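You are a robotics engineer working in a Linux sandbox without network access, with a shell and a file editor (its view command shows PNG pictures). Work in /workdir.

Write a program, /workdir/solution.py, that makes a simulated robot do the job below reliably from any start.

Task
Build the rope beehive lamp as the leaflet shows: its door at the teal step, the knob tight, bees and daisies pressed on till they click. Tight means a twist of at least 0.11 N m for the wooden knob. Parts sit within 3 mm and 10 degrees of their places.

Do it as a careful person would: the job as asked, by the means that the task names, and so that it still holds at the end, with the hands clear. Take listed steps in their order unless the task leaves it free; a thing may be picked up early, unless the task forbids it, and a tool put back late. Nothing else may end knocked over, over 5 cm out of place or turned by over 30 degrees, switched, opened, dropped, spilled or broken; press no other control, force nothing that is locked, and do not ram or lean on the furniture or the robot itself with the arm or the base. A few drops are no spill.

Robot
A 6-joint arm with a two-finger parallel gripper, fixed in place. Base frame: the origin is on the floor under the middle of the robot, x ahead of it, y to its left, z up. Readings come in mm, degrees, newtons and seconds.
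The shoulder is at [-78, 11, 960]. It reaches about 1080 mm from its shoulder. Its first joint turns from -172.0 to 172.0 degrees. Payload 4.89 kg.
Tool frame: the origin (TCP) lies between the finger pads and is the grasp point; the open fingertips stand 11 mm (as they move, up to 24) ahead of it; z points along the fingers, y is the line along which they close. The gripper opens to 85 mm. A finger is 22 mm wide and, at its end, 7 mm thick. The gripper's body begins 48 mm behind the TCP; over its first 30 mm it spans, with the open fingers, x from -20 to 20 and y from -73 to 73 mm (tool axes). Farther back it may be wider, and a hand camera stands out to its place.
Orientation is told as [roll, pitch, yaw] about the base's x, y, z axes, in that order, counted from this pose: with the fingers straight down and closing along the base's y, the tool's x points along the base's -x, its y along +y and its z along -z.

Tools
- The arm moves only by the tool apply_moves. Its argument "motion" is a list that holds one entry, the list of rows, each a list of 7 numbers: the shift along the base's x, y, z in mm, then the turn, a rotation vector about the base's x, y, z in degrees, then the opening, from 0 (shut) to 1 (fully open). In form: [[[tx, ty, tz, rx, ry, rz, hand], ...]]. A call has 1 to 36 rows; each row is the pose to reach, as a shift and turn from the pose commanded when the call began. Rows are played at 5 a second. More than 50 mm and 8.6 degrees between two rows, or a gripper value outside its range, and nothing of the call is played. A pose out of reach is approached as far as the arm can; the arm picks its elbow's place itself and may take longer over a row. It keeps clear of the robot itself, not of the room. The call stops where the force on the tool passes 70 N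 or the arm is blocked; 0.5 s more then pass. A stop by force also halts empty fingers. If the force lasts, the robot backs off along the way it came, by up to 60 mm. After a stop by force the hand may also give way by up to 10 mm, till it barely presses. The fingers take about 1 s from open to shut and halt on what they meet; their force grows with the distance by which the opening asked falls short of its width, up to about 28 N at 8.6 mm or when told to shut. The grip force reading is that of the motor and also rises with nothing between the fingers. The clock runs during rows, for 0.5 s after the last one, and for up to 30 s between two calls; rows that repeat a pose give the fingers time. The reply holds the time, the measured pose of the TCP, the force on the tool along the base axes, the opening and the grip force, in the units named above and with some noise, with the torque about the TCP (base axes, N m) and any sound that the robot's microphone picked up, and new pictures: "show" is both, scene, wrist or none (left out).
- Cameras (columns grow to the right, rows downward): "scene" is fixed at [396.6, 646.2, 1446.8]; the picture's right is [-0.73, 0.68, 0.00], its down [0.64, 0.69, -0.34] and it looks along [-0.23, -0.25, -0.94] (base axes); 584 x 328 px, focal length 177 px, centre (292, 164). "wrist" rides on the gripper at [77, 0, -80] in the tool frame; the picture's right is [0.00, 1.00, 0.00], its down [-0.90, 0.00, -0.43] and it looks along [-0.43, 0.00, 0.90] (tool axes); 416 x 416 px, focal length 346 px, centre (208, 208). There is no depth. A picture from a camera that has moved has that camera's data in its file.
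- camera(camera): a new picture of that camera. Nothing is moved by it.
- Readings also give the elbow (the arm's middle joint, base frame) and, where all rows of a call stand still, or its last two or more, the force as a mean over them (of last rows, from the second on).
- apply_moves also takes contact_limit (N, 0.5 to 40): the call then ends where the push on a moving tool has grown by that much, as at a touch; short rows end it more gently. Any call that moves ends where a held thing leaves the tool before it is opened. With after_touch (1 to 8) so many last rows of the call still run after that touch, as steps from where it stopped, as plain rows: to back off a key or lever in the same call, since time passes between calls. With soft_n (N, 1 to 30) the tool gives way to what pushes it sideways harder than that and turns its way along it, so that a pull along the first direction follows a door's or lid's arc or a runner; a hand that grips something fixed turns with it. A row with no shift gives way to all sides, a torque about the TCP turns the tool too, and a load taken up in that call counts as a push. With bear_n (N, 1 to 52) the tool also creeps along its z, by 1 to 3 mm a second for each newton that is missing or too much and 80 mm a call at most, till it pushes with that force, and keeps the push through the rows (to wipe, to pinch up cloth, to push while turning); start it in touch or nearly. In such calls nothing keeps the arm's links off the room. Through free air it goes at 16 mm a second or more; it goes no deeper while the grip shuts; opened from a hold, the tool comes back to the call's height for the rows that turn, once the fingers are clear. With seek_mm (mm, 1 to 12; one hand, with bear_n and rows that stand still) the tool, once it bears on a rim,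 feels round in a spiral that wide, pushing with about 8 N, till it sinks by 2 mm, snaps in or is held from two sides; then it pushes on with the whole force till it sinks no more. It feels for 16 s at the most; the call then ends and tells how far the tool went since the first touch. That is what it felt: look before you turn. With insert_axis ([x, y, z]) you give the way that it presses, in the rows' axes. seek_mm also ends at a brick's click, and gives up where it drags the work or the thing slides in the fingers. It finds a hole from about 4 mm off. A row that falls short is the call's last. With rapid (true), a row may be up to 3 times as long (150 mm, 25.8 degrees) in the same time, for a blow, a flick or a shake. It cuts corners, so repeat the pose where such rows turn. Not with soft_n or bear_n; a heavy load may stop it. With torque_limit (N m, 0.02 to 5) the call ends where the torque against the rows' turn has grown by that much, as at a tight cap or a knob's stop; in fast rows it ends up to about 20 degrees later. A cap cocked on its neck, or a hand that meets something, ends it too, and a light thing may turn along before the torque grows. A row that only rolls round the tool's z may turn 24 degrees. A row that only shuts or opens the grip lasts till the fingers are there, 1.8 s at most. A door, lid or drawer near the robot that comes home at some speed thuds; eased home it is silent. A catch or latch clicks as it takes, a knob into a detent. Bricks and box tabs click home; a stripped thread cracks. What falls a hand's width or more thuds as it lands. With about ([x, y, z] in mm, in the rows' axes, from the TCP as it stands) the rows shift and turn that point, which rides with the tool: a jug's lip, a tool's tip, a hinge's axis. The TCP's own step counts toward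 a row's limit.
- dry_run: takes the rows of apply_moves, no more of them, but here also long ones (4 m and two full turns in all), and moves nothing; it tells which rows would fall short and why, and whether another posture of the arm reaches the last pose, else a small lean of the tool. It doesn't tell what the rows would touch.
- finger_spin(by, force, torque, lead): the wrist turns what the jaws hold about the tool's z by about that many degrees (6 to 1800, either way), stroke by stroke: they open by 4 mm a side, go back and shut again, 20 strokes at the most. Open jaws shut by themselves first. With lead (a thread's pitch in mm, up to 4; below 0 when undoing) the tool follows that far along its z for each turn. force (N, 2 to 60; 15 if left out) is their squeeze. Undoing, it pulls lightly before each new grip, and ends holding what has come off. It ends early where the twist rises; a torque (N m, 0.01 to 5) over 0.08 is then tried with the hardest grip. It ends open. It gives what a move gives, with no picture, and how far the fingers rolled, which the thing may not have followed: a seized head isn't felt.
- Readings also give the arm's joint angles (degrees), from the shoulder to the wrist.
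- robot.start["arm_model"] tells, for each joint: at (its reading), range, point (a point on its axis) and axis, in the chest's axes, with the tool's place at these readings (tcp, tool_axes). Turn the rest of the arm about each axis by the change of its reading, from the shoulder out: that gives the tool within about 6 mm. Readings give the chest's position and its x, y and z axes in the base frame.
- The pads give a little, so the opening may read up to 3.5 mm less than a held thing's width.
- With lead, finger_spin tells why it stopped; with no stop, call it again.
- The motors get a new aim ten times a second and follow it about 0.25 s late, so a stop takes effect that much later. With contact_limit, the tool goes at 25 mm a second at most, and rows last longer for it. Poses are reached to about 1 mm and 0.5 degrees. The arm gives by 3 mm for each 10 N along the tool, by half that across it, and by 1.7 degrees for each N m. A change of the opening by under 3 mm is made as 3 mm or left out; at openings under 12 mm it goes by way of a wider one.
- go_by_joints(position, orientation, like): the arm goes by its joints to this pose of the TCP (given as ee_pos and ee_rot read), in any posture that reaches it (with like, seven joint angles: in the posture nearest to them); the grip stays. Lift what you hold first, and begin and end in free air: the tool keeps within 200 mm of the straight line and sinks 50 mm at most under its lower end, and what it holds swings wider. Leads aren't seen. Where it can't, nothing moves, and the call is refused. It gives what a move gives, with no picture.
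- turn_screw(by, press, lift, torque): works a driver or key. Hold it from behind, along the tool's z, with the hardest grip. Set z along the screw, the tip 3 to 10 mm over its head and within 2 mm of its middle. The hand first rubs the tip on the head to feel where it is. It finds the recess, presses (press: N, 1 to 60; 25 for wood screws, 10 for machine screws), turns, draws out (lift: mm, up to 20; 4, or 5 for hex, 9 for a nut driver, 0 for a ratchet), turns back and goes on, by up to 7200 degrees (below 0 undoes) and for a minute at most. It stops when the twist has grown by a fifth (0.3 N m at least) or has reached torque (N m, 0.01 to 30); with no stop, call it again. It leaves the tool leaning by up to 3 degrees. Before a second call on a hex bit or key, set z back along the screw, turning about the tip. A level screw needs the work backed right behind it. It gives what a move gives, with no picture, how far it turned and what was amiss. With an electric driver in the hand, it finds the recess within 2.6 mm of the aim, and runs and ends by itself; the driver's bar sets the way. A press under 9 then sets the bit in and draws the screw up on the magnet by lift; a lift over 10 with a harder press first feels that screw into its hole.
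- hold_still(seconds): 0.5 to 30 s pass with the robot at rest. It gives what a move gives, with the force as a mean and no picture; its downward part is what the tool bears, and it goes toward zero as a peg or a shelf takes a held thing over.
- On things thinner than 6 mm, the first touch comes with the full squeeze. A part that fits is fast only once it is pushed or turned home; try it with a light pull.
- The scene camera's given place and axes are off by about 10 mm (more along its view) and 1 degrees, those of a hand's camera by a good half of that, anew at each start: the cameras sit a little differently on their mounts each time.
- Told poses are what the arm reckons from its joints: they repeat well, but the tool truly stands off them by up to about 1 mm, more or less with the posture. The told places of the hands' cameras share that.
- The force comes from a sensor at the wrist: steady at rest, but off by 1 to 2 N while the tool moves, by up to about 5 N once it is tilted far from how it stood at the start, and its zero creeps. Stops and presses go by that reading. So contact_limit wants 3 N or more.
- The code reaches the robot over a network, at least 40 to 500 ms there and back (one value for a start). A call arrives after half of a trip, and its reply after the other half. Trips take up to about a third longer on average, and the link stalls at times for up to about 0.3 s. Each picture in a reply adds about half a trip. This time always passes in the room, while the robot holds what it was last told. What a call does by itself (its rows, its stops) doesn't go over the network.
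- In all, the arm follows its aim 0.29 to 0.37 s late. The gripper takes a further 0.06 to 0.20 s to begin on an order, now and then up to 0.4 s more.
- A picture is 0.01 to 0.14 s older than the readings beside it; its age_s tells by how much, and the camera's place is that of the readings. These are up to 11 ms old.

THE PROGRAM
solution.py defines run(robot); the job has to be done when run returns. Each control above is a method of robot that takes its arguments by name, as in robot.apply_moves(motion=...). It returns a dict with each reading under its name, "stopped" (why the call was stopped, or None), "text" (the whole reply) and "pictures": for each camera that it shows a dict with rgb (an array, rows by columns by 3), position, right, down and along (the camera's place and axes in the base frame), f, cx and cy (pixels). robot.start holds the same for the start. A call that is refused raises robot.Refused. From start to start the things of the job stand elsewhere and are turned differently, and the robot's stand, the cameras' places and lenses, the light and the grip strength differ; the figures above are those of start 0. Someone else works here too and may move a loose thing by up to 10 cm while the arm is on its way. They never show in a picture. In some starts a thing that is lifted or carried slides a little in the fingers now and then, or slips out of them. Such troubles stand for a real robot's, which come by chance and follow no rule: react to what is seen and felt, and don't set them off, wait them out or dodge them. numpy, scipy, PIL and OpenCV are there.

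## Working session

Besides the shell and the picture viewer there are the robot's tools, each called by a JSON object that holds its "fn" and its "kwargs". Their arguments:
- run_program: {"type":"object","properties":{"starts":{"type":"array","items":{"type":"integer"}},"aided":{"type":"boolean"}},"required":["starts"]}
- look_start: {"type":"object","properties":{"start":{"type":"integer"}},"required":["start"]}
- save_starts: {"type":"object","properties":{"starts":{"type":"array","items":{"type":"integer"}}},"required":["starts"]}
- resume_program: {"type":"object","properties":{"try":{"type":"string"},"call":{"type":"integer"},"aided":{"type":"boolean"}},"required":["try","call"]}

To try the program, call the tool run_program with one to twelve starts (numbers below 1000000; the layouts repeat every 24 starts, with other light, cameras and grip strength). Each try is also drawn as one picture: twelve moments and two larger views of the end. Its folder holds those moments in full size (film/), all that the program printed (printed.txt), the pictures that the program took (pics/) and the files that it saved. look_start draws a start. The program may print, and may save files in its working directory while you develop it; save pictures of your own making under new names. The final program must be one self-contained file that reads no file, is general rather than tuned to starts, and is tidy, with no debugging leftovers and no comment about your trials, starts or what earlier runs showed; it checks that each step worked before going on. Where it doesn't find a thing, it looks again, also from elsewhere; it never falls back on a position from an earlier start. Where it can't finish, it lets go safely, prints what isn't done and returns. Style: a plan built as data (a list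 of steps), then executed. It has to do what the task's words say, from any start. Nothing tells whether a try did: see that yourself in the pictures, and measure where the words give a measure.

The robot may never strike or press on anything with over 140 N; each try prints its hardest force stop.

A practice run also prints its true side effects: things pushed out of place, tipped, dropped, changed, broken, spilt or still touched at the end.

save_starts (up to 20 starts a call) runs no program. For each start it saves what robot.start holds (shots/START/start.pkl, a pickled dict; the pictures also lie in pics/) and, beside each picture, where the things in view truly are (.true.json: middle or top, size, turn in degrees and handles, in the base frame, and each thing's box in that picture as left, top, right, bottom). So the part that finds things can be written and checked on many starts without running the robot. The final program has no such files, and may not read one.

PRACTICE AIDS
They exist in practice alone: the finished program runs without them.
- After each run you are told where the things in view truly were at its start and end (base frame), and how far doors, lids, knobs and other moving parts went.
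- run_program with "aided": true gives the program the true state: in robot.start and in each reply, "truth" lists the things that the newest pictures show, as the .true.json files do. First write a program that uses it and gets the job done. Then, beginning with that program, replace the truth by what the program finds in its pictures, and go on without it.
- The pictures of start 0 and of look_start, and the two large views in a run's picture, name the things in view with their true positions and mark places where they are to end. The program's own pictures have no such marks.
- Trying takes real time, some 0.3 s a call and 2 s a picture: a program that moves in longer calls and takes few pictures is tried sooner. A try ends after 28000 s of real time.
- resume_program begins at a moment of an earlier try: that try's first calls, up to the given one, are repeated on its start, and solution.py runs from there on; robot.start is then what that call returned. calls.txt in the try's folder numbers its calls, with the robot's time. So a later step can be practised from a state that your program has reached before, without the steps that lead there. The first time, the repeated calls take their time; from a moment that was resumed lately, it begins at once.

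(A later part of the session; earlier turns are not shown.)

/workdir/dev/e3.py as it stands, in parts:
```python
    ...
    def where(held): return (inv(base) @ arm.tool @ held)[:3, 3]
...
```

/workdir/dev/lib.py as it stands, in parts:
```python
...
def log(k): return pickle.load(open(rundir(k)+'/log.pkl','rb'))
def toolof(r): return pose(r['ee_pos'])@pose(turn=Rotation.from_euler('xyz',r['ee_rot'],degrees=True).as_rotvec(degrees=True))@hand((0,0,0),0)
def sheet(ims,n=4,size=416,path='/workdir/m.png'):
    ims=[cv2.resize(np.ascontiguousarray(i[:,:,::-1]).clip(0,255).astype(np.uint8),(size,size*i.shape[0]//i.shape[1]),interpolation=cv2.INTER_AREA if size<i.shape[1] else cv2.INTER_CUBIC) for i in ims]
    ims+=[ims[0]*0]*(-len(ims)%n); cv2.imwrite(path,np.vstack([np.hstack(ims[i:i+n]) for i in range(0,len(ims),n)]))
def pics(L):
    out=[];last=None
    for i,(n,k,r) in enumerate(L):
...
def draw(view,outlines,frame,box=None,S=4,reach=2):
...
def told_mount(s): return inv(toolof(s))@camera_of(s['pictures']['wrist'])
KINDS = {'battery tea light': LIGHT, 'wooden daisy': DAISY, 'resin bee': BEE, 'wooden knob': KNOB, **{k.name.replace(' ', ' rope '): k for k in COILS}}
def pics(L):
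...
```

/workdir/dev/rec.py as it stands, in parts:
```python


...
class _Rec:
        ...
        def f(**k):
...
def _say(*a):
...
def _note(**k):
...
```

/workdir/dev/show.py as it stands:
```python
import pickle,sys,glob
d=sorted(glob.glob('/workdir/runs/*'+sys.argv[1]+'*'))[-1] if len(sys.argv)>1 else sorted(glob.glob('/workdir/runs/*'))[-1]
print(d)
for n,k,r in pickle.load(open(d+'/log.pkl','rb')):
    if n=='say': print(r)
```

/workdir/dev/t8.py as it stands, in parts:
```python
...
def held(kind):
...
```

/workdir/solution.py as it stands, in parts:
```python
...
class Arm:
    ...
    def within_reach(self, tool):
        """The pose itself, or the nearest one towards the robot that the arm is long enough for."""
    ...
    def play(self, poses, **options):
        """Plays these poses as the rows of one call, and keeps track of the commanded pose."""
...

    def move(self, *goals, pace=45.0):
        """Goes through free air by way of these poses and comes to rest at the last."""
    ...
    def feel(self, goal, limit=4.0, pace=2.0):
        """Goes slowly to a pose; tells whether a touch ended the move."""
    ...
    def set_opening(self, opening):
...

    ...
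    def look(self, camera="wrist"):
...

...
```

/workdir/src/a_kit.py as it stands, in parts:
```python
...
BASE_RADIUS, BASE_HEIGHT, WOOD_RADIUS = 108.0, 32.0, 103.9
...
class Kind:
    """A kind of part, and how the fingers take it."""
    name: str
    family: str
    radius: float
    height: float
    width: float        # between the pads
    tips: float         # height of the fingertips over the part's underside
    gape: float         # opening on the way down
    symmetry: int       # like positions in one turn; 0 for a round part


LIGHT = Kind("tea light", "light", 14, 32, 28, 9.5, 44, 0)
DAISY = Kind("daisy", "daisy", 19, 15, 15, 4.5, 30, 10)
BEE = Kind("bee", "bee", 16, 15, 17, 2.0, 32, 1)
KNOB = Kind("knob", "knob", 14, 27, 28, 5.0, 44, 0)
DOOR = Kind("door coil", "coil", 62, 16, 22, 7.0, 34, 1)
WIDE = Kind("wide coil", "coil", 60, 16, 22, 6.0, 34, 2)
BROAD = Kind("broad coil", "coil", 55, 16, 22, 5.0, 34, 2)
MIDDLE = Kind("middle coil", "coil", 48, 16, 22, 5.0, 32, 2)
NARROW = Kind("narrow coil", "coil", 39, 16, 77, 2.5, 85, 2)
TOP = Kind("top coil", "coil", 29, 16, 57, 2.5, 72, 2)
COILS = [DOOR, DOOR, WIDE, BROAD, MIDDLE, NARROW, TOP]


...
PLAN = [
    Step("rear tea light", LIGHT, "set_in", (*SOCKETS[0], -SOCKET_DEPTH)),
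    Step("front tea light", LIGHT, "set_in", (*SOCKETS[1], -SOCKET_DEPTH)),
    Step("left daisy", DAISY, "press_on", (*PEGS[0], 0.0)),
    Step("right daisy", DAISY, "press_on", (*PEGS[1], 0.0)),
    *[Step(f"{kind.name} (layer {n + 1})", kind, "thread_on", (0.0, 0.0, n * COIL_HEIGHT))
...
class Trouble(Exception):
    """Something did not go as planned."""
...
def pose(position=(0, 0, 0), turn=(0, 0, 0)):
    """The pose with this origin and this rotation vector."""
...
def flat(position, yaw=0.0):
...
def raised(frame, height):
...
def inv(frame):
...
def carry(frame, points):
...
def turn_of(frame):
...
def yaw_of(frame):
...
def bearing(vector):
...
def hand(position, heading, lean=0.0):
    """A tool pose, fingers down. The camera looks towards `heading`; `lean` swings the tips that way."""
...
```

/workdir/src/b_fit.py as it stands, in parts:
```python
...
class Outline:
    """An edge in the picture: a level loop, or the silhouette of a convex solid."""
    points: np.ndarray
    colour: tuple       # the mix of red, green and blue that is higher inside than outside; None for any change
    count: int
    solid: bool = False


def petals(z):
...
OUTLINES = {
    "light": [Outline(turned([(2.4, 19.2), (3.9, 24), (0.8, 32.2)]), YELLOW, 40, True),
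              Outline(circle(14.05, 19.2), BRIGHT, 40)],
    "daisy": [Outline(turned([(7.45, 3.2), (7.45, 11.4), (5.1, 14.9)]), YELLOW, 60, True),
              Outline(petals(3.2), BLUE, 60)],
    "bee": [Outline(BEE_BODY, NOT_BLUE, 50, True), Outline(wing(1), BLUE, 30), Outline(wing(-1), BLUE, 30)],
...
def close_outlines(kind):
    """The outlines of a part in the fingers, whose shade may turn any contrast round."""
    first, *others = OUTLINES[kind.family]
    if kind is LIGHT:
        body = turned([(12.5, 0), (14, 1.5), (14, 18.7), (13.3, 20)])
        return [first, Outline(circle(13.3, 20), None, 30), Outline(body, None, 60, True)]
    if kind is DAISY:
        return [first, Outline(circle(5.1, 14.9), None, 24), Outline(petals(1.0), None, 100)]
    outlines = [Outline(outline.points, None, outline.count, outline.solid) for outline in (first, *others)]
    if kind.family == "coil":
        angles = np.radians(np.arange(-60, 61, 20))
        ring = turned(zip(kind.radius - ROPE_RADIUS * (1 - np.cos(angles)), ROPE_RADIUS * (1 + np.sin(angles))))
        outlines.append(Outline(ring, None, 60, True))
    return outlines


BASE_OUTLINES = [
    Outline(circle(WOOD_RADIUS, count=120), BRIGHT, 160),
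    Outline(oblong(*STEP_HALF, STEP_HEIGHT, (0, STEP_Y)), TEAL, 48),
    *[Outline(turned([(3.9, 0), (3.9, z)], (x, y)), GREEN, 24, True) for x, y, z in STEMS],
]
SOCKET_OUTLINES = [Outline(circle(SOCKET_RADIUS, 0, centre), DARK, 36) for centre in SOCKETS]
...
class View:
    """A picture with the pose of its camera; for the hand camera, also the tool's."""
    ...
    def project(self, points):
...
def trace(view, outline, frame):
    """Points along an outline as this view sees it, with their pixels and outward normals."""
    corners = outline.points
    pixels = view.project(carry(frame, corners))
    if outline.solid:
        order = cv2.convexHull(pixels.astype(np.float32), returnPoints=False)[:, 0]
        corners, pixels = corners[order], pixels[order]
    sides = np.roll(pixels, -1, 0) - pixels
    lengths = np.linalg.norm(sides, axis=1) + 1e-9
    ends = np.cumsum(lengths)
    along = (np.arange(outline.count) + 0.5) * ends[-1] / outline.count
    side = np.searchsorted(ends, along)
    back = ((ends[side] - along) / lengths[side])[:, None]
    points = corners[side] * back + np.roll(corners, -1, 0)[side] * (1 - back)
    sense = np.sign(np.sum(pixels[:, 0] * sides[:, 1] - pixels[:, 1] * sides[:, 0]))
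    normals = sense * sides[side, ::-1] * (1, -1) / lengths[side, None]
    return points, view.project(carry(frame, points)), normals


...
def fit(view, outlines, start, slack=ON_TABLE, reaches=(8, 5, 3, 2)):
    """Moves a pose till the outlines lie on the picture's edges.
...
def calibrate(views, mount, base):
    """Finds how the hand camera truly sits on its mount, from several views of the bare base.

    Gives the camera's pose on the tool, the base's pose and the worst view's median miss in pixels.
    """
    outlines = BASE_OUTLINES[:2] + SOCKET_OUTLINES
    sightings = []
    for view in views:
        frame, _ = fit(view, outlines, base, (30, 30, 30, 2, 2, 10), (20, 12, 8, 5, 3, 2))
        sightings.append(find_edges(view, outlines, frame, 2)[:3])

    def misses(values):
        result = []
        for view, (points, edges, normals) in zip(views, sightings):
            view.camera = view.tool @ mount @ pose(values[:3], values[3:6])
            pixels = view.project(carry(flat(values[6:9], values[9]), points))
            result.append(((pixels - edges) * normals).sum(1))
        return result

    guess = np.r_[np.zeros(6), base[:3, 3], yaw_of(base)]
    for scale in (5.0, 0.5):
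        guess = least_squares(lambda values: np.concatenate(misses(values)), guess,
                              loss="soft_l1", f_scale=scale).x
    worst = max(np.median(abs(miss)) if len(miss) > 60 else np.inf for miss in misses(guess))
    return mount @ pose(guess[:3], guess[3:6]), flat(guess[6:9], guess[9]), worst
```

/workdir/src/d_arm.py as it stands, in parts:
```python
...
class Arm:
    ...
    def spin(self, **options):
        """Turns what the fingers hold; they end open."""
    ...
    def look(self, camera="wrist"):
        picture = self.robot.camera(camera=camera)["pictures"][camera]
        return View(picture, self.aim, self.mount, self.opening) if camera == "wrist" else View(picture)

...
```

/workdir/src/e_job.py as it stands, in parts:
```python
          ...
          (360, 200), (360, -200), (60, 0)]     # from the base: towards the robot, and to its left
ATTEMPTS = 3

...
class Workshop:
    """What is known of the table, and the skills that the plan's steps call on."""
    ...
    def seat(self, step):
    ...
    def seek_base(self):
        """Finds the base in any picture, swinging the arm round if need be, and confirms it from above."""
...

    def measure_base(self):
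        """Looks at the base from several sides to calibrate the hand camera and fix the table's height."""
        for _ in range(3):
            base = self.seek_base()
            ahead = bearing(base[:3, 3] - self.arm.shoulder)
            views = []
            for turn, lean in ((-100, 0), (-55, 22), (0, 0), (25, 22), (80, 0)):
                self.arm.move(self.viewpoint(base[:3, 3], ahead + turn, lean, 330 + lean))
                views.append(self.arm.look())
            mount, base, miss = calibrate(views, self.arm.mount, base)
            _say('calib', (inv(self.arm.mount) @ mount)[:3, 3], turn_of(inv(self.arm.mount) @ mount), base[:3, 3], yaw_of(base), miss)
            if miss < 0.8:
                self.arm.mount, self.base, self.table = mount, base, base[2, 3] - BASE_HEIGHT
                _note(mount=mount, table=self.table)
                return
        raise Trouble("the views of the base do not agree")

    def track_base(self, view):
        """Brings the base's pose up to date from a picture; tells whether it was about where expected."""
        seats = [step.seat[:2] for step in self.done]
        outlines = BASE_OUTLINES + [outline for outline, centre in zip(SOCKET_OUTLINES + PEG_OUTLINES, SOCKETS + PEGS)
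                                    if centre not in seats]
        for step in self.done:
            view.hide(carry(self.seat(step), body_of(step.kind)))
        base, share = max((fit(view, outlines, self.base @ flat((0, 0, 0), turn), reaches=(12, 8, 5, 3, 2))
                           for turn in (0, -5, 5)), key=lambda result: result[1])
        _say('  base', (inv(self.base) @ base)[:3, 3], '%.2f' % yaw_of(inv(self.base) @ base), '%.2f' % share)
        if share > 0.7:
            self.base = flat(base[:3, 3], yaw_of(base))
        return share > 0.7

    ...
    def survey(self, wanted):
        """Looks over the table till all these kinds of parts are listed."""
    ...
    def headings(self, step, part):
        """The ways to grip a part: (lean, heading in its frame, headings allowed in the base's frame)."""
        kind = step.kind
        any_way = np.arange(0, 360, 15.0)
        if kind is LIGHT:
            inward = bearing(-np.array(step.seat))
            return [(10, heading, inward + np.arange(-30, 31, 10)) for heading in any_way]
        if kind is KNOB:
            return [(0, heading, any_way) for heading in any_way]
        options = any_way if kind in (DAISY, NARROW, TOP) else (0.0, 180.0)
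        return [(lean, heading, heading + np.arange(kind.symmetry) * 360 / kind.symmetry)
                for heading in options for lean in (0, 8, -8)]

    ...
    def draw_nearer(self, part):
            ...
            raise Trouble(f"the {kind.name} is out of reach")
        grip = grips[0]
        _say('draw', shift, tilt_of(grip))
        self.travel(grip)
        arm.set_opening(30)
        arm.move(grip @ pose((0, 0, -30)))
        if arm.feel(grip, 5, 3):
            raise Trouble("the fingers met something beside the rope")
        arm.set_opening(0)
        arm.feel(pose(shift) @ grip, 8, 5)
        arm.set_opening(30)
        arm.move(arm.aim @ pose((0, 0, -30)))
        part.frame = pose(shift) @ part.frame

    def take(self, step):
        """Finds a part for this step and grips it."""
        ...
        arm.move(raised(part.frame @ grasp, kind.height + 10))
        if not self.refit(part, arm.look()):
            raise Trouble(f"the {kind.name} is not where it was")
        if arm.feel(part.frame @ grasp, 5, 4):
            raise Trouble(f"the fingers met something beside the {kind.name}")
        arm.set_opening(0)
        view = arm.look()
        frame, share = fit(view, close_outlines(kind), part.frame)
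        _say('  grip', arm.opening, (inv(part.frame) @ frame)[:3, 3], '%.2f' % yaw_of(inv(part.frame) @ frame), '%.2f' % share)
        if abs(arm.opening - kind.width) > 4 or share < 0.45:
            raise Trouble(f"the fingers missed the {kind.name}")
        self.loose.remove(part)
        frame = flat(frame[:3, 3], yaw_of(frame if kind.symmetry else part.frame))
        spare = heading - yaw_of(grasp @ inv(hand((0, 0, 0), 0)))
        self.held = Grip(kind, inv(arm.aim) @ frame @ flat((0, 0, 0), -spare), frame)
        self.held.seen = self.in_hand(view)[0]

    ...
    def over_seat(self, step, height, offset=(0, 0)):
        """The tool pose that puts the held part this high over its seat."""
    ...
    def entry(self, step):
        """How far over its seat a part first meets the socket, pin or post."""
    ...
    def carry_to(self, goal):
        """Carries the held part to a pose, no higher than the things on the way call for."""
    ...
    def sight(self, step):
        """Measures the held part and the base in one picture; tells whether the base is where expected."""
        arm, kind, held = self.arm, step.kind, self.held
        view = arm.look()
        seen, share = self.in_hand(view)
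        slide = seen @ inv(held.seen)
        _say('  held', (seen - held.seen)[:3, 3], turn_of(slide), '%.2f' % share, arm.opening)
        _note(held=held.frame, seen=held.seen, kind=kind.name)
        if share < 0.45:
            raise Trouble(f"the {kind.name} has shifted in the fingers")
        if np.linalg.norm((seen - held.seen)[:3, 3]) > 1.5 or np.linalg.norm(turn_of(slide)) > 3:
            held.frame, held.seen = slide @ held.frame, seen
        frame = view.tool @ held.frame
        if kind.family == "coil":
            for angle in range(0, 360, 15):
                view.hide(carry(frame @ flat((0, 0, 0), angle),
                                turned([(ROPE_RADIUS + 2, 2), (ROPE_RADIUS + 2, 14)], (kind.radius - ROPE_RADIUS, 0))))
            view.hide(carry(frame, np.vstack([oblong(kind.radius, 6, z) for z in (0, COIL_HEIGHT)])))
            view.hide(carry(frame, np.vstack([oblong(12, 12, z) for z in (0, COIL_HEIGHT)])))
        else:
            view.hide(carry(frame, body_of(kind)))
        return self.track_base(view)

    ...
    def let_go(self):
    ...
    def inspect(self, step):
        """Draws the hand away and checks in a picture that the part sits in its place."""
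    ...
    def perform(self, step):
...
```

```bash
cd /workdir && python3 - <<'E'
s=open('src/a_kit.py').read()
a=s.index("    gape: float"); b=s.index("COILS = [")
s=s[:a]+'''    gape: float         # opening on the way down
    squeeze: float      # opening asked for to grip it
    symmetry: int       # like positions in one turn; 0 for a round part


LIGHT = Kind("tea light", "light", 14, 32, 28, 9.5, 44, 25.5, 0)
DAISY = Kind("daisy", "daisy", 19, 15, 15, 4.5, 30, 0, 10)
BEE = Kind("bee", "bee", 16, 15, 17, 2.0, 32, 0, 1)
KNOB = Kind("knob", "knob", 14, 27, 28, 5.0, 44, 0, 0)
DOOR = Kind("door coil", "coil", 62, 16, 22, 7.0, 34, 0, 1)
WIDE = Kind("wide coil", "coil", 60, 16, 22, 6.0, 34, 0, 2)
BROAD = Kind("broad coil", "coil", 55, 16, 22, 5.0, 34, 0, 2)
MIDDLE = Kind("middle coil", "coil", 48, 16, 22, 5.0, 32, 0, 2)
NARROW = Kind("narrow coil", "coil", 39, 16, 22, 7.0, 26.5, 0, 2)
TOP = Kind("top coil", "coil", 29, 16, 57, 3.5, 72, 54, 2)
'''+s[b:]
open('src/a_kit.py','w').write(s)
s=open('src/e_job.py').read()
s=s.replace("kind in (DAISY, NARROW, TOP)","kind in (DAISY, TOP)")
s=s.replace('''        arm.set_opening(0)
        view = arm.look()''','''        arm.set_opening(kind.squeeze)
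        view = arm.look()''').replace("_say('  grip', arm.opening,","_say('  grip', arm.opening, arm.reply['finger_force'],")
a=s.index("    def measure_base("); b=s.index("    def track_base")
s=s[:a]+'''    def measure_base(self):
        """Looks at the base from several sides to calibrate the hand camera and fix the table's height."""
        arm = self.arm
        for _ in range(3):
            base, mount, views = self.seek_base(), arm.mount, []
            ahead = bearing(base[:3, 3] - arm.shoulder)
            for looks in (FAR_LOOKS, NEAR_LOOKS):
                for turn, lean, *place in looks:
                    tool = arm.within_reach(flat(base[:3, 3], ahead + turn) @ hand(place, 0, lean))
                    arm.move(*[raised(end, 60) for end in (arm.aim, tool) if end[2, 3] < base[2, 3] + 150], tool)
                    views.append(arm.look())
                mount, base, miss = calibrate(views, mount, base)
                _say('calib', (inv(arm.mount) @ mount)[:3, 3], turn_of(inv(arm.mount) @ mount), base[:3, 3], yaw_of(base), miss)
                if miss > 0.9:
                    break
            else:
                arm.mount, self.base, self.table = mount, base, base[2, 3] - BASE_HEIGHT
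                _note(mount=mount, table=self.table)
                return
        raise Trouble("the views of the base do not agree")

'''+s[b:]
s=s.replace('''ATTEMPTS =''','''# Tool poses for the calibration: turn, lean, and the TCP's place from the base (ahead, left, up).
FAR_LOOKS = [(0, 0, -110, 90, 230), (0, 0, -110, -90, 230), (-50, 22, -170, 0, 190), (-100, 0, -20, 0, 220),
             (25, 22, -150, 0, 190), (80, 0, -60, 0, 220)]
NEAR_LOOKS = [(70, 0, -60, 0, 110), (-70, 0, -60, 0, 110)]
ATTEMPTS =''')
s=s.replace('''        if np.linalg.norm((seen - held.seen)[:3, 3]) > 1.5 or np.linalg.norm(turn_of(slide)) > 3:
''','''        middle = [[0, 0, kind.height / 2]]
        shift = np.linalg.norm(view.project(carry(view.tool @ seen, middle)) - view.project(carry(view.tool @ held.seen, middle)))
        _say('    shift %.1f px' % shift)
        if shift > 2.5 or np.linalg.norm(turn_of(slide)) > 5:
''')
open('src/e_job.py','w').write(s)
s=open('src/b_fit.py').read()
s=s.replace('''    outlines = BASE_OUTLINES[:2] + SOCKET_OUTLINES
    sightings = []
    for view in views:
''','''    outlines = BASE_OUTLINES + SOCKET_OUTLINES
    sightings = []
    for view in views:
        view.camera = view.tool @ mount
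''')
open('src/b_fit.py','w').write(s)
E
cat > dev/x1.py <<'E'
def run(robot):
    shop = Workshop(robot); arm = shop.arm
    shop.measure_base()
    shop.survey([LIGHT, DAISY, DAISY, BEE, BEE])
    shop.perform(PLAN[0])
    for step, off in ((PLAN[2], (2.5, 0)), (PLAN[3], (0.7, 0.7)), (PLAN[-3], (0, 2.5)), (PLAN[-1], (0, 0))):
        shop.take(step)
        shop.carry_to(shop.over_seat(step, shop.entry(step) + 12)); shop.sight(step)
        arm.sounds = ''
        arm.move(shop.over_seat(step, shop.entry(step) + 3, off))
        arm.feel(shop.over_seat(step, -2.5, off), 4, 1)
        _say('touch', (inv(shop.seat(step)) @ arm.tool @ shop.held.frame)[:3, 3], arm.force)
        t = arm.reply['t']
        arm.play([arm.aim] * 5, bear_n=14, seek_mm=4)
        _say('seek', (inv(shop.seat(step)) @ arm.tool @ shop.held.frame)[:3, 3], arm.force, arm.sounds, arm.reply['t'] - t, arm.reply['stopped'], arm.reply['text'].split(']]')[-1])
        shop.sight(step)
        shop.let_go(); shop.inspect(step)
E
cat > build.sh <<'E'
#!/bin/sh
cd /workdir; for f in src/*.py $1 dev/rec.py; do cat $f; echo; echo; done > solution.py; python3 -c "import solution"
E
./build.sh dev/x1.py
```

```text
(no output)
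```

{"fn": "run_program", "kwargs": {"starts": [1,2], "aided": true}}

```text
start 1: the program ran to its end; ended at 204 s after 113 calls; force stops 0; side effects: none; picture: runs/012_start1/film.png
truly, at the start (base frame, mm): wood slice base middle [398.0, 681.0, 815.0], turned -45.0 degrees; battery tea light middle [421.0, 404.0, 756.0], turned -125.0 degrees; door rope coil middle [28.0, 789.0, 748.0], turned 48.0 degrees; door rope coil middle [572.0, 302.0, 748.0], turned 72.0 degrees; wide rope coil middle [168.0, 914.0, 748.0], turned -25.0 degrees; broad rope coil middle [624.0, 515.0, 748.0], turned -135.0 degrees; middle rope coil middle [303.0, 847.0, 748.0], turned -15.0 degrees; narrow rope coil middle [498.0, 456.0, 748.0], turned 134.0 degrees; top rope coil middle [240.0, 754.0, 748.0], turned 139.0 degrees; wooden knob middle [542.0, 570.0, 753.0], turned 77.0 degrees; resin bee middle [224.0, 580.0, 747.0], turned 146.0 degrees; resin bee middle [314.0, 518.0, 747.0], turned -167.0 degrees; resin bee middle [297.0, 581.0, 747.0], turned -166.0 degrees; wooden daisy middle [366.0, 489.0, 747.0], turned 12.0 degrees
truly, at the end (base frame, mm): wood slice base middle [398.0, 682.0, 815.0], turned -45.0 degrees; battery tea light middle [419.0, 703.0, 783.0], turned 50.0 degrees; door rope coil middle [28.0, 789.0, 748.0], turned 48.0 degrees; door rope coil middle [572.0, 302.0, 748.0], turned 72.0 degrees; wide rope coil middle [168.0, 914.0, 748.0], turned -25.0 degrees; broad rope coil middle [624.0, 515.0, 748.0], turned -135.0 degrees; middle rope coil middle [303.0, 847.0, 748.0], turned -15.0 degrees; narrow rope coil middle [498.0, 456.0, 748.0], turned 134.0 degrees; top rope coil middle [240.0, 754.0, 748.0],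 turned 139.0 degrees; wooden knob middle [542.0, 570.0, 753.0], turned 77.0 degrees; resin bee middle [484.0, 674.0, 849.0], turned -45.0 degrees; wooden daisy middle [311.0, 671.0, 780.0], turned 170.0 degrees; wooden daisy middle [387.0, 596.0, 780.0], turned 24.0 degrees; leaflet middle [556.0, 839.0, 873.0], turned -45.0 degrees

start 2: the program ran to its end; ended at 221 s after 117 calls; force stops 0; side effects: none; picture: runs/012_start2/film.png
truly, at the start (base frame, mm): wood slice base middle [663.0, 250.0, 815.0], turned -90.0 degrees; battery tea light middle [511.0, 252.0, 756.0], turned -9.0 degrees; battery tea light middle [454.0, 89.0, 756.0], turned 155.0 degrees; door rope coil middle [500.0, 573.0, 748.0], turned -91.0 degrees; door rope coil middle [517.0, -40.0, 748.0], turned -140.0 degrees; wide rope coil middle [683.0, 575.0, 748.0], turned -70.0 degrees; broad rope coil middle [776.0, -95.0, 748.0], turned -32.0 degrees; middle rope coil middle [687.0, 435.0, 748.0], turned -65.0 degrees; narrow rope coil middle [718.0, 60.0, 748.0], turned -74.0 degrees; top rope coil middle [510.0, 428.0, 748.0], turned 178.0 degrees; wooden knob middle [620.0, 82.0, 753.0], turned -75.0 degrees; resin bee middle [457.0, 331.0, 747.0], turned 0.0 degrees; resin bee middle [521.0, 98.0, 747.0], turned -32.0 degrees; wooden daisy middle [434.0, 440.0, 747.0], turned -49.0 degrees; wooden daisy middle [492.0, 161.0, 747.0], turned -122.0 degrees
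truly, at the end (base frame, mm): wood slice base middle [660.0, 246.0, 815.0], turned -91.0 degrees; battery tea light middle [511.0, 252.0, 756.0], turned -9.0 degrees; battery tea light middle [690.0, 246.0, 783.0], turned -47.0 degrees; door rope coil middle [500.0, 573.0, 748.0], turned -91.0 degrees; door rope coil middle [517.0, -40.0, 748.0], turned -140.0 degrees; wide rope coil middle [683.0, 575.0, 748.0], turned -70.0 degrees; broad rope coil middle [776.0, -95.0, 748.0], turned -32.0 degrees; middle rope coil middle [687.0, 435.0, 748.0], turned -65.0 degrees; narrow rope coil middle [718.0, 60.0, 748.0], turned -74.0 degrees; top rope coil middle [510.0, 428.0, 748.0], turned 178.0 degrees; wooden knob middle [620.0, 82.0, 753.0], turned -75.0 degrees; resin bee middle [715.0, 178.0, 849.0], turned -91.0 degrees; wooden daisy middle [592.0, 301.0, 780.0], turned -126.0 degrees; wooden daisy middle [590.0, 194.0, 781.0], turned -91.0 degrees; leaflet middle [887.0, 250.0, 873.0], turned -90.0 degrees
```

```bash
cd /workdir && for k in 012_start1 012_start2; do python3 dev/show.py $k | cut -c1-250 | grep -v scan; done
```

```text
/workdir/runs/012_start1
calib [ 8.78  3.69 -4.77] [ 0.21 -0.14 -0.1 ] [398.58 681.17 772.  ] -45.264539898840745 0.7037356213407159
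calib [ 7.66  2.73 -4.28] [ 0.09  0.04 -0.1 ] [398.47 681.16 771.64] -45.227823503104794 0.6323457771562886
take rear tea light [421.1  404.57 739.64] 0 cost 41.9 lean 10 -110.0
  refit [ 0.57 -0.47  0.  ] 7.97 0.99
  grip 27.5 7.4 [ 0.23  0.11 -0.  ] 4.52 0.86
  held [ 0.71  0.09 -0.72] [-0.33  1.06  0.05] 0.68 27.5
    shift 0.2 px
  base [-0.11 -0.88  0.  ] 0.09 0.82
  lower 0 0 True [-0.23  0.47  0.75] [ 1.  -0.2  1.2] 
  base [-0.15  0.32 -0.  ] -0.20 0.81
  inspect [-0.12  0.06  0.12] [-0.27  0.08  1.05] 0.94 
take left daisy [136.98 649.1  739.64] 17 cost 14.6 lean 0 51.0
  refit [ 0.47 -0.13  0.  ] -0.01 0.85
  grip 14.4 30.3 [0.39 0.09 0.  ] 0.46 0.58
  held [ 1.2   0.03 -2.  ] [ 0.17 -2.18  0.57] 0.59 14.4
    shift 0.3 px
  base [0.25 0.75 0.  ] -0.25 0.93
touch [1.74 1.82 5.75] [0.2 0.  0.4]
seek [-0.15 -0.82 -0.15] [-0.69 -0.81  7.8 ] heard: snap 4.799999999999997 stopped in row 5: it sank and bears again, or is held from two sides; the commanded pose is now the measured one 
heard: snap
stopped in row 5: it sank and bears again, or is held from two sides; the commanded pose is now the measured one
  held [ 1.14 -0.02 -1.47] [0.64 0.61 1.44] 0.60 14.4
    shift 0.1 px
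  base [-0.14 -0.6   0.  ] -0.32 0.97
  base [-0.01  0.21  0.  ] 0.06 0.95
  inspect [ 0.15 -0.6   0.58] [ 0.21 -0.02 -0.24] 0.90 heard: snap
take right daisy [366.01 489.13 739.64] 12 cost 14.0 lean 0 132.0
  refit [0.57 0.41 0.  ] -0.19 0.86
  grip 14.7 29.7 [ 0.17  0.17 -0.  ] 3.16 0.62
  held [ 0.91  0.07 -1.4 ] [-0.23 -1.29  1.73] 0.64 14.7
    shift 0.2 px
  base [-0.41  0.39  0.  ] 0.62 0.97
touch [0.1  0.65 3.15] [ 0.2  0.  -0.2]
seek [-0.09  0.86 -0.15] [-1.62 -2.17  7.65] heard: snap 2.5 stopped in row 5: it sank and bears again, or is held from two sides; the commanded pose is now the measured one 
heard: snap
stopped in row 5: it sank and bears again, or is held from two sides; the commanded pose is now the measured one
  held [-0.08 -0.04 -0.07] [-0.53 -0.59  1.47] 0.65 14.7
    shift 0.3 px
  base [0.08 0.82 0.  ] -0.57 0.99
  base [-0.03 -0.16  0.  ] 0.77 0.96
  inspect [-0.2  -0.45  0.51] [ 0.37 -0.03 -3.28] 0.90 heard: snap
take bee on the short stem [224.1  580.2  739.64] 146 cost 9.9 lean 0 0.0
  refit [-0.06 -0.2  -0.  ] -0.33 0.73
  grip 18.9 29.6 [-0.55 -0.05 -0.  ] 1.57 0.72
  held [-0.04  0.05  0.1 ] [0.29 0.15 0.44] 0.75 18.9
    shift 0.3 px
  base [-0.22 -0.83  0.  ] -0.34 0.98
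touch [-2.03  1.98  6.4 ] [0.3 0.  0.8]
seek [-1.32 -0.43  0.21] [-0.53 -1.12  7.27] heard: snap 4.599999999999994 stopped in row 5: it sank and bears again, or is held from two sides; the commanded pose is now the measured one 
heard: snap
stopped in row 5: it sank and bears again, or is held from two sides; the commanded pose is now the measured one
  held [ 0.68  0.37 -1.65] [-0.63 -1.87  1.61] 0.66 18.9
    shift 0.8 px
  base [ 0.07 -0.1   0.  ] -0.42 0.92
  base [ 0.07 -0.03  0.  ] 0.09 1.00
  inspect [-0.26 -0.7  -0.  ] [ 0.37 -0.31 -0.63] 0.74 heard: snap
take bee on the tall stem [314.41 517.05 739.64] -168 cost 10.9 lean 0 180.0
  refit [ 0.04 -0.66 -0.  ] 0.12 0.87
  grip 18.9 29.9 [ 0.37  0.08 -0.  ] -0.15 0.83
  held [-0.27  0.08  0.23] [-0.79 -0.94 -0.03] 0.76 18.9
    shift 0.0 px
  base [-1.12  0.08  0.  ] 0.40 0.88
touch [0.41 0.45 1.7 ] [ 0.4 -0.6  1. ]
seek [0.53 0.53 0.4 ] [ 0.13 -2.01  8.43] heard: snap 2.299999999999983 stopped in row 5: it sank and bears again, or is held from two sides; the commanded pose is now the measured one 
heard: snap
stopped in row 5: it sank and bears again, or is held from two sides; the commanded pose is now the measured one
  held [-0.27  0.09  0.33] [-0.71 -0.45  0.17] 0.80 18.9
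    shift 0.1 px
  base [0.21 0.3  0.  ] -0.01 0.92
  base [-0.15 -0.06  0.  ] -0.08 0.92
  inspect [-0.03  0.36  0.15] [-0.22  0.32 -0.22] 0.78 heard: snap
/workdir/runs/012_start2
calib [ 0.56  3.06 17.93] [-0.53 -0.09 -0.2 ] [663.16 250.1  769.51] -89.94415787688807 0.4492778635918205
calib [ 1.33  4.43 17.69] [-0.32 -0.19 -0.27] [663.18 250.29 769.67] -90.00545192421916 0.5420844816548471
take rear tea light [455.06  89.53 737.67] 0 cost 41.8 lean 10 -110.0
  refit [ 0.18 -0.19  0.  ] 9.16 0.97
  grip 27.6 7.3 [0.34 0.24 0.  ] 0.75 0.68
  held [ 0.6   0.07 -0.57] [ 0.16  0.67 -0.03] 0.64 27.6
    shift 0.4 px
  base [ 0.37 -1.3   0.  ] -0.22 0.75
  lower 0 0 True [0.03 0.44 1.34] [-0.2  0.   2.4] 
  base [-0.08  0.87  0.  ] 0.18 0.67
  inspect [-0.91  0.6  -0.14] [-0.81 -0.4  -0.08] 0.94 
  refind [-0.63  1.05 -0.  ] 0.14
  base [-0.02  0.02 -0.  ] 0.03 0.93
take left daisy [433.77 440.18 737.67] 23 cost 14.7 lean 0 51.0
  refit [1.16 0.42 0.  ] 0.19 0.82
  grip 14.8 43.2 [-0.21  0.23 -0.  ] -3.11 0.57
  held [ 1.47 -0.13 -2.17] [ 0.82 -2.47  0.75] 0.51 14.8
    shift 0.5 px
  base [0.77 0.65 0.  ] -0.26 0.90
touch [0.32 2.7  6.73] [-0.5  0.4  0.9]
seek [-0.   -1.37  0.33] [-0.66 -0.41  8.33] heard: snap 7.400000000000006 stopped in row 5: it sank and bears again, or is held from two sides; the commanded pose is now the measured one 
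heard: snap
stopped in row 5: it sank and bears again, or is held from two sides; the commanded pose is now the measured one
  held [ 0.29  0.6  -1.6 ] [-2.54 -5.81 -1.17] 0.54 14.8
    shift 0.9 px
  base [-0.19 -0.7  -0.  ] 0.04 0.95
  base [-0.01  0.01 -0.  ] -0.27 0.94
  inspect [ 0.49 -0.72  0.52] [-0.01  0.16  1.8 ] 0.86 heard: snap
take right daisy [491.1  161.42 737.67] 22 cost 13.8 lean 0 489.0
  refit [ 1.84 -0.96  0.  ] -0.15 0.78
  grip 14.8 42.8 [-0.97  0.47 -0.  ] -0.75 0.47
  held [ 0.44 -0.57 -1.52] [ 3.24 -4.64  0.62] 0.53 14.8
    shift 0.6 px
  base [-0.81 -0.27  0.  ] 0.38 0.96
touch [-0.13  0.86  7.33] [-0.1 -1.3  1.4]
seek [ 2.5  -3.81  3.27] [-0.67 -0.91  9.  ]  17.400000000000006 None 
  held [-0.11 -0.13 -0.12] [ 3.43 -1.8  -0.27] 0.51 14.8
    shift 1.1 px
  base [ 3.23 -2.09  0.  ] -1.10 0.98
  base [1.19 1.8  0.  ] -0.43 0.48
  inspect [1.65 0.96 4.53] [-0.18  0.24 -0.17] 0.83 
  refind [2.49 1.26 0.  ] -0.37
  base [-0.15  0.02  0.  ] 0.19 0.89
take bee on the short stem [420.88 163.84 737.67] 62 cost 8.0 lean 0 0.0
  refit [1.07 0.46 0.  ] -0.42 0.76
  grip 18.8 42.6 [-0.21  0.35  0.  ] 0.65 0.72
  held [-0.58 -0.02  0.47] [-0.06 -3.16 -0.22] 0.66 18.8
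    shift 0.5 px
  base [-0.51 -1.39  0.  ] 0.07 0.94
touch [-1.94 -0.1   6.17] [0.5 0.4 1.8]
seek [-0.44 -0.61 -0.12] [-1.39 -0.02  9.03] heard: snap 4.599999999999994 stopped in row 5: it sank and bears again, or is held from two sides; the commanded pose is now the measured one 
heard: snap
stopped in row 5: it sank and bears again, or is held from two sides; the commanded pose is now the measured one
  held [-0.35  0.08 -0.43] [-0.16 -3.63  0.4 ] 0.62 18.8
    shift 0.6 px
  base [ 0.17  0.04 -0.  ] 0.07 0.96
  base [-0.04 -0.19  0.  ] -0.45 1.00
  inspect [-0.03 -1.1   0.04] [ 0.54 -0.23  1.  ] 0.75 heard: snap
take bee on the tall stem [520.39  97.72 737.67] -32 cost 13.2 lean 0 180.0
  refit [-0.45  0.86 -0.  ] 0.43 0.75
  grip 18.8 42.4 [-0.38 -0.27 -0.  ] -0.10 0.81
  held [ 0.12  0.   -0.21] [-0.12 -0.2  -0.14] 0.74 18.8
    shift 0.1 px
  base [-0.79 -0.5  -0.  ] 0.61 0.91
touch [-0.1   0.15  1.38] [-0.2  0.4  2.5]
seek [-0.2   0.05  0.08] [-1.53  0.5   7.38] heard: snap 1.700000000000017 stopped in row 5: it sank and bears again, or is held from two sides; the commanded pose is now the measured one 
heard: snap
stopped in row 5: it sank and bears again, or is held from two sides; the commanded pose is now the measured one
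  held [-0.11  0.08  0.05] [-0.84 -1.19 -0.53] 0.68 18.8
    shift 0.3 px
  base [ 0.12 -0.34 -0.  ] 0.12 0.98
  base [-0.03  0.25  0.  ] -0.11 0.96
  inspect [-0.1   0.25  0.31] [-0.07  0.1   0.5 ] 0.81 heard: snap
```

```bash
cd /workdir && cat > dev/t13.py <<'E'
import sys,time,json; sys.path.insert(0,'/workdir/dev'); sys.path.insert(0,'/workdir')
from lib import *
for key in sys.argv[1:]:
    L=log(key); cmd=toolof(L[0][2]); R=[]
    for n,k,r in L:
        if n=='apply_moves':
            m=np.array(k['motion'][0])[-1]; T=toolof(r)
            if r['stopped'] or 'bear_n' in k: cmd=T; R.append(None); continue
            c=pose(turn=m[3:6])@cmd; c[:3,3]=cmd[:3,3]+m[:3]; cmd=c
            if len(k['motion'][0])<30: R.append(np.r_[T[:3,3]-c[:3,3],turn_of(T@inv(c)),np.linalg.norm(m[:3])])
    for r in R[:32]: print(r if r is not None else '--stop')
E
python3 dev/t13.py 012_start2; python3 dev/t10.py 012_start1 012_start2
```

```text
[0. 0. 0. 0. 0. 0. 0.]
[0. 0. 0. 0. 0. 0. 0.]
[  0.15   0.09   0.53  -0.18  -0.08   0.03 205.68]
[-0.46 -0.16  0.04 -0.15 -0.06  0.09 86.59]
[ -0.06  -0.14   0.     0.01   0.     0.11 180.01]
[ -0.26  -0.19  -0.03   0.1   -0.05   0.08 223.86]
[ -0.1    0.19  -0.57  -0.02   0.1   -0.07 160.75]
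[  0.08   0.33   0.15  -0.09  -0.09   0.04 165.09]
[ -0.47   0.08   0.33  -0.21   0.    -0.18 129.02]
[ -0.49   0.43   0.16  -0.26   0.06   0.35 123.01]
[ -0.19  -0.03  -0.02  -0.19   0.09   0.16 112.63]
[ -0.37   0.34   0.09   0.02   0.07   0.08 268.37]
[ -0.29  -0.18   0.2   -0.27  -0.04   0.12 154.53]
[ -0.47  -0.02  -0.06  -0.02   0.19  -0.14 233.72]
[-0.19 -0.08 -0.11 -0.06  0.02 -0.18 27.56]
[-0.19 -0.08 -0.01 -0.06  0.02 -0.08  0.  ]
[ -0.55   0.08   0.44  -0.06  -0.01  -0.14 140.25]
[ 0.19 -0.02 -0.03 -0.06 -0.14 -0.17 42.13]
[ 0.19 -0.02 -0.03 -0.06 -0.04 -0.17  0.  ]
[ -0.07   0.43  -0.13  -0.02   0.05   0.16 295.52]
[ 0.13  0.15  0.49 -0.04  0.09 -0.06  9.05]
--stop
[ 0.   0.   0.1 -0.  -0.  -0.   0. ]
[-0.5  0.   0.2 -0.  -0.  -0.  44. ]
[ -0.53   0.38   0.29  -0.28  -0.12   0.06 234.75]
[ -0.46   0.61   0.06  -0.19  -0.22   0.15 271.42]
[-0.89  0.28 -0.36 -0.16  0.13  0.33 29.54]
[-0.89  0.28 -0.36 -0.16  0.13  0.33  0.  ]
[ -0.56  -0.01  -0.31   0.01  -0.04  -0.08 161.25]
[-0.49 -0.34 -0.19  0.05 -0.05  0.15 24.95]
[-0.39 -0.34  0.41  0.05 -0.05  0.15  0.  ]
[ -0.7   -0.09   0.31  -0.01  -0.2    0.22 216.49]
012_start1 10 rigid [ 7.21  3.39 -4.82  0.21  0.11 -0.29] [0.49 0.2  0.19] -0.04 [] med 0.164
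012_start1 10 f [ 7.21  3.41 -5.29  0.21  0.11 -0.29] [0.49 0.21 0.22] -0.04 [0.16] med 0.161
012_start1 10 f,c,k [ 7.22  3.41 -5.32  0.27  0.16 -0.29] [0.5  0.21 0.23] -0.04 [ 0.13  0.37 -0.45  0.21] med 0.161
012_start2 12 rigid [ 1.08  4.16 17.   -0.44 -0.18 -0.27] [-0.01  0.05 -1.25] 0.02 [] med 0.220
012_start2 12 f [ 1.1   4.21 16.42 -0.45 -0.18 -0.27] [-0.01  0.05 -1.17] 0.01 [0.19] med 0.220
012_start2 12 f,c,k [ 1.1   4.2  16.47 -0.41 -0.16 -0.27] [-0.02  0.04 -1.27] 0.01 [ 0.07  0.11 -0.18  0.71] med 0.211
```

```bash
cd /workdir && sed -i 's/View(picture, self.aim, self.mount, self.opening)/View(picture, self.tool, self.mount, self.opening)/' src/d_arm.py && sed -i 's/Grip(kind, inv(arm.aim) @ frame/Grip(kind, inv(arm.tool) @ frame/' src/e_job.py && cat > dev/t14.py <<'E'
import sys,time,json; sys.path.insert(0,'/workdir/dev'); sys.path.insert(0,'/workdir')
from lib import *
ims=[]
for key,e,z in (('012_start1',[7.21,3.39,-4.82,0.21,0.11,-0.29],740.2),('012_start2',[1.08,4.16,17.,-0.44,-0.18,-0.27],738.75)):
    L=log(key); P=pics(L); M=told_mount(L[0][2])@pose(e[:3],e[3:])
    G=[j for j,p in enumerate(P) if p['after'].startswith('  grip')]
    for j,k in zip(G[2:4],(DAISY,BEE)):
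        pre,q,h=P[j-1],P[j],P[j+1]
        t=min([t for t in pre['truth'] if KINDS.get(t['name']) is k],key=lambda t:np.hypot(*(t['centre'][:2]-pre['tool'][:2,3])))
        v=View(pre['pic'],pre['tool'],M,pre['opening']); fr,sh=fit(v,OUTLINES[k.family],flat((*t['centre'][:2],z),t['yaw']))
        def show(v,O,f):
            c=v.project(f[:3,3]+[0,0,7]).round().astype(int); return draw(v,O,f,box=(c[0]-70,c[1]-70,140),S=4)
        ims.append(show(v,OUTLINES[k.family],fr))
        v=View(q['pic'],q['tool'],M,q['opening']); f2,s2=fit(v,close_outlines(k),fr); ims.append(show(v,close_outlines(k),f2))
        H=inv(q['tool'])@f2
        v=View(h['pic'],h['tool'],M,h['opening']); f3,s3=fit(v,close_outlines(k),h['tool']@H); ims.append(show(v,close_outlines(k),f3))
        print(k.name,(inv(q['tool'])@fr)[:3,3],'%.2f'%sh,H[:3,3],'%.2f'%s2,(inv(h['tool'])@f3)[:3,3],'%.2f'%s3)
sheet(ims[:9],n=3,size=480)
E
python3 dev/t14.py
```

```text
daisy [-0.08  0.13 27.6 ] 0.88 [-0.21 -0.3  27.6 ] 0.55 [-0.16 -0.26 27.6 ] 0.58
bee [ 0.44  0.06 25.7 ] 0.75 [ 0.19 -0.29 25.7 ] 0.72 [ 0.19 -0.18 25.7 ] 0.78
daisy [ 1.1   0.23 28.35] 0.85 [ 1.12  0.13 28.35] 0.49 [ 1.09  0.05 28.35] 0.48
bee [ 0.55  0.5  25.25] 0.75 [ 0.69  0.09 25.25] 0.71 [ 0.7   0.09 25.25] 0.66
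```

View /workdir/m.png

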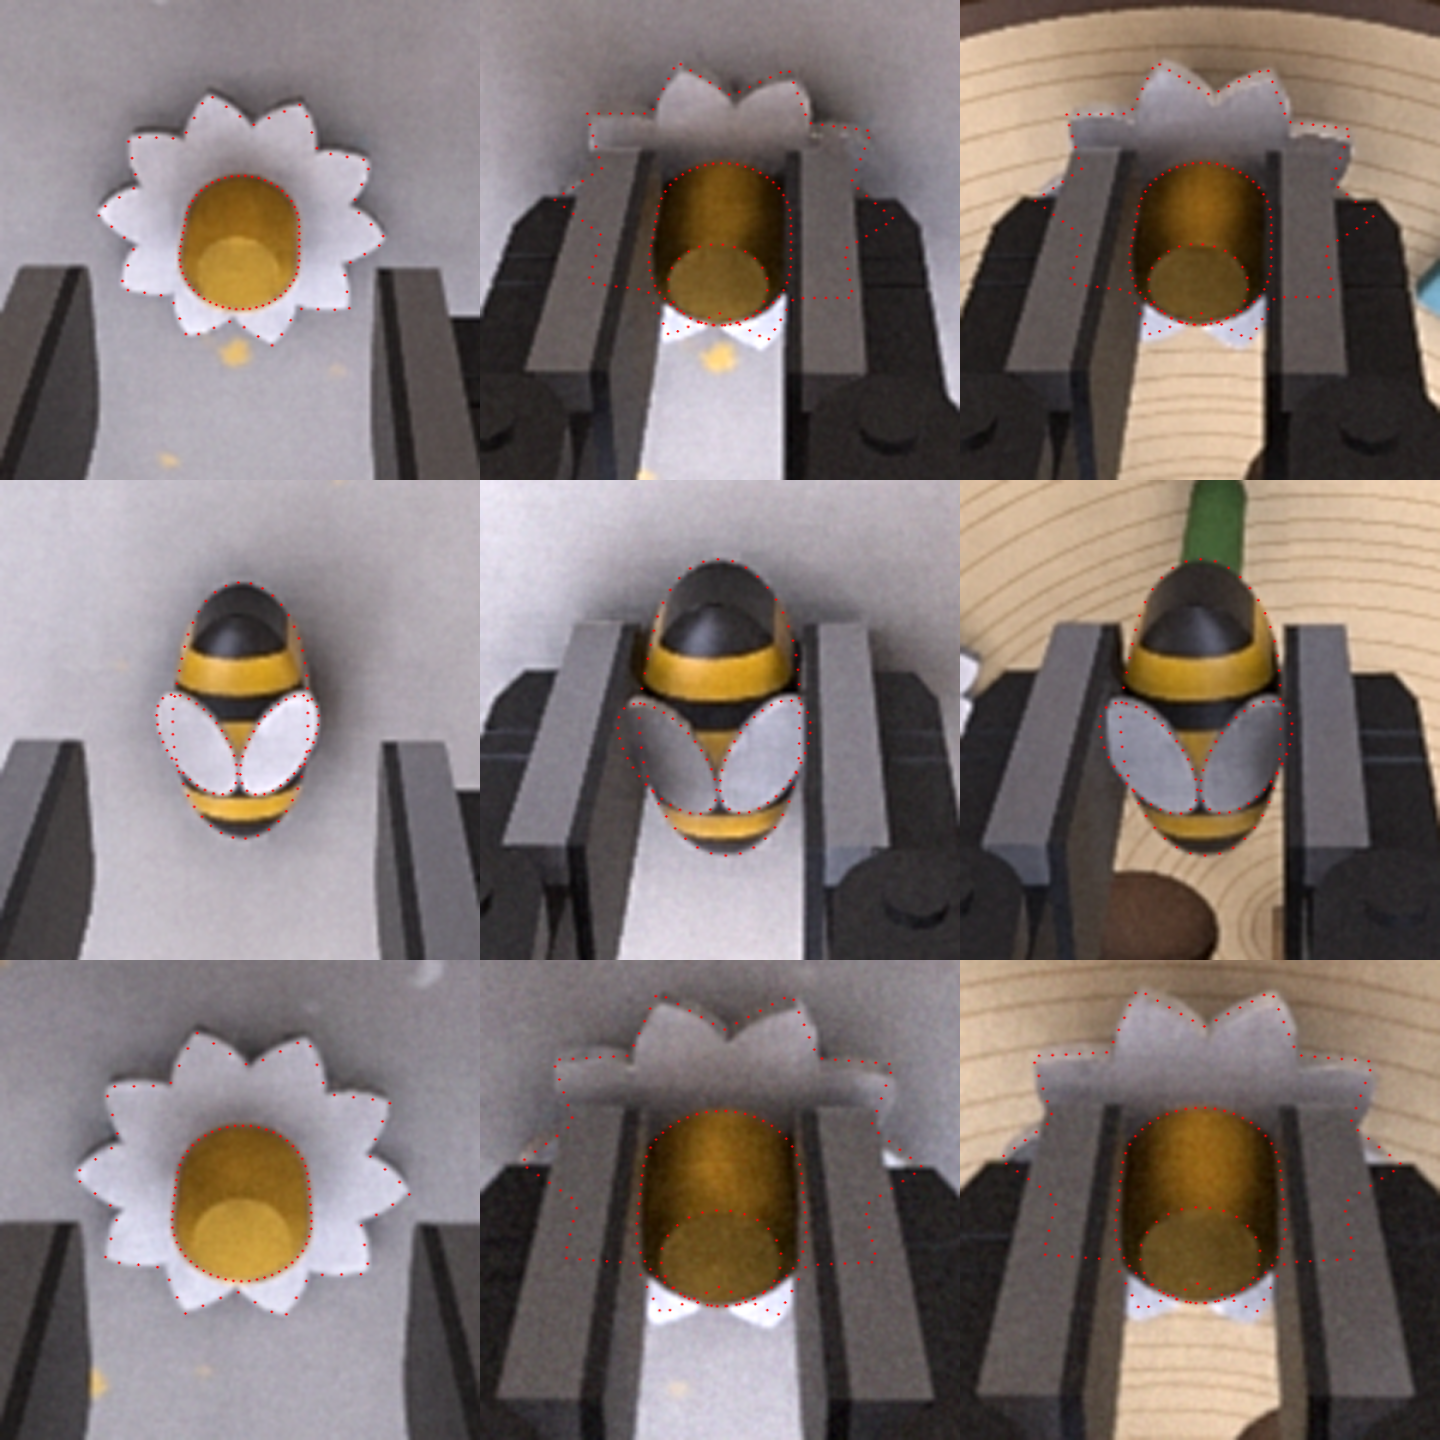

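```bash
cd /workdir && python3 - <<'E'
s=open('src/b_fit.py').read()
s=s.replace('''    solid: bool = False
''','''    solid: bool = False
    depth: float = 0.0  # of the wall under a loop, whose foot is the edge on the camera's side
''')
s=s.replace("Outline(petals(1.0), None, 100)","Outline(petals(3.2), None, 100, depth=3.0)")
s=s.replace('''    return points, view.project(carry(frame, points)), normals
''','''    feet = points - (0, 0, outline.depth)
    tops, bottoms = view.project(carry(frame, points)), view.project(carry(frame, feet))
    facing = ((bottoms - tops) * normals).sum(1, keepdims=True) > 0
    return np.where(facing, feet, points), np.where(facing, bottoms, tops), normals
''')
open('src/b_fit.py','w').write(s)
s=open('src/a_kit.py').read()
s=s.replace('"daisy", 19, 15, 15, 4.5,','"daisy", 19, 15, 15, 5.0,').replace('16, 15, 17, 2.0, 32','16, 15, 19, 3.0, 32')
open('src/a_kit.py','w').write(s)
E
cat > dev/x2.py <<'E'
def run(robot):
    shop = Workshop(robot); arm = shop.arm
    shop.measure_base()
    shop.survey([KNOB])
    step = PLAN[-4]
    shop.take(step)
    shop.carry_to(shop.over_seat(step, shop.entry(step) + 12)); shop.sight(step)
    rel = lambda: (inv(shop.seat(step)) @ arm.tool @ shop.held.frame)[:3, 3]
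    for off in ((4, 0), (3, 0), (2, 0), (1, 0), (-3, 0), (-2, 0), (-1, 0), (0, 0)):
        arm.move(shop.over_seat(step, shop.entry(step) + 3, off))
        arm.feel(shop.over_seat(step, -2.5, off), 4, 1)
        arm.play([arm.aim] * 3)
        _say('touch', off, rel(), arm.force, arm.sounds)
        if off != (0, 0):
            arm.move(raised(arm.aim, 5), pace=5); _say('   up', rel(), arm.force)
    arm.play([arm.aim @ pose(turn=(0, 0, a)) for a in range(10, 121, 10)], bear_n=5)
    _say('turned', rel(), arm.force, arm.reply['wrist_torque'], arm.reply['text'].split(']]')[-1])
    arm.feel(raised(arm.aim, 4), 4, 1); arm.play([arm.aim] * 3)
    _say('pull', rel(), arm.force, arm.reply['stopped'])
    arm.feel(raised(arm.aim, -4), 3, 1); arm.play([arm.aim] * 3)
    _say('back', rel(), arm.force)
    for _ in range(6):
        reply = arm.spin(by=900, lead=1.25, torque=0.05, force=20)
        _say('  spin', rel(), reply['text'].split(']]')[-1], arm.force, reply['wrist_torque'], arm.opening)
        if reply['stopped']: break
    arm.move(arm.aim @ pose(turn=(0, 0, -40)))
    shop.track_base(arm.look())
    arm.set_opening(0)
    _say('grip', arm.force, arm.reply['wrist_torque'])
    for _ in range(10):
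        arm.play([arm.aim @ pose(turn=(0, 0, a)) for a in (1, 2, 2, 2)])
        _say('  turn', '%.1f' % yaw_of(arm.tool), arm.force, arm.reply['wrist_torque'], arm.reply['text'].split(']]')[-1])
    shop.track_base(arm.look())
    for _ in range(4):
        arm.play([raised(arm.aim, -1)] * 2)
    _say('pushed', arm.force, arm.reply['wrist_torque'])
    for _ in range(5):
        arm.play([arm.aim @ pose(turn=(0, 0, a)) for a in (1, 2, 2, 2)])
        _say('  turn', '%.1f' % yaw_of(arm.tool), arm.force, arm.reply['wrist_torque'], arm.reply['text'].split(']]')[-1])
    shop.let_go(); shop.inspect(step)
E
./build.sh dev/x2.py
```

```text
(no output)
```

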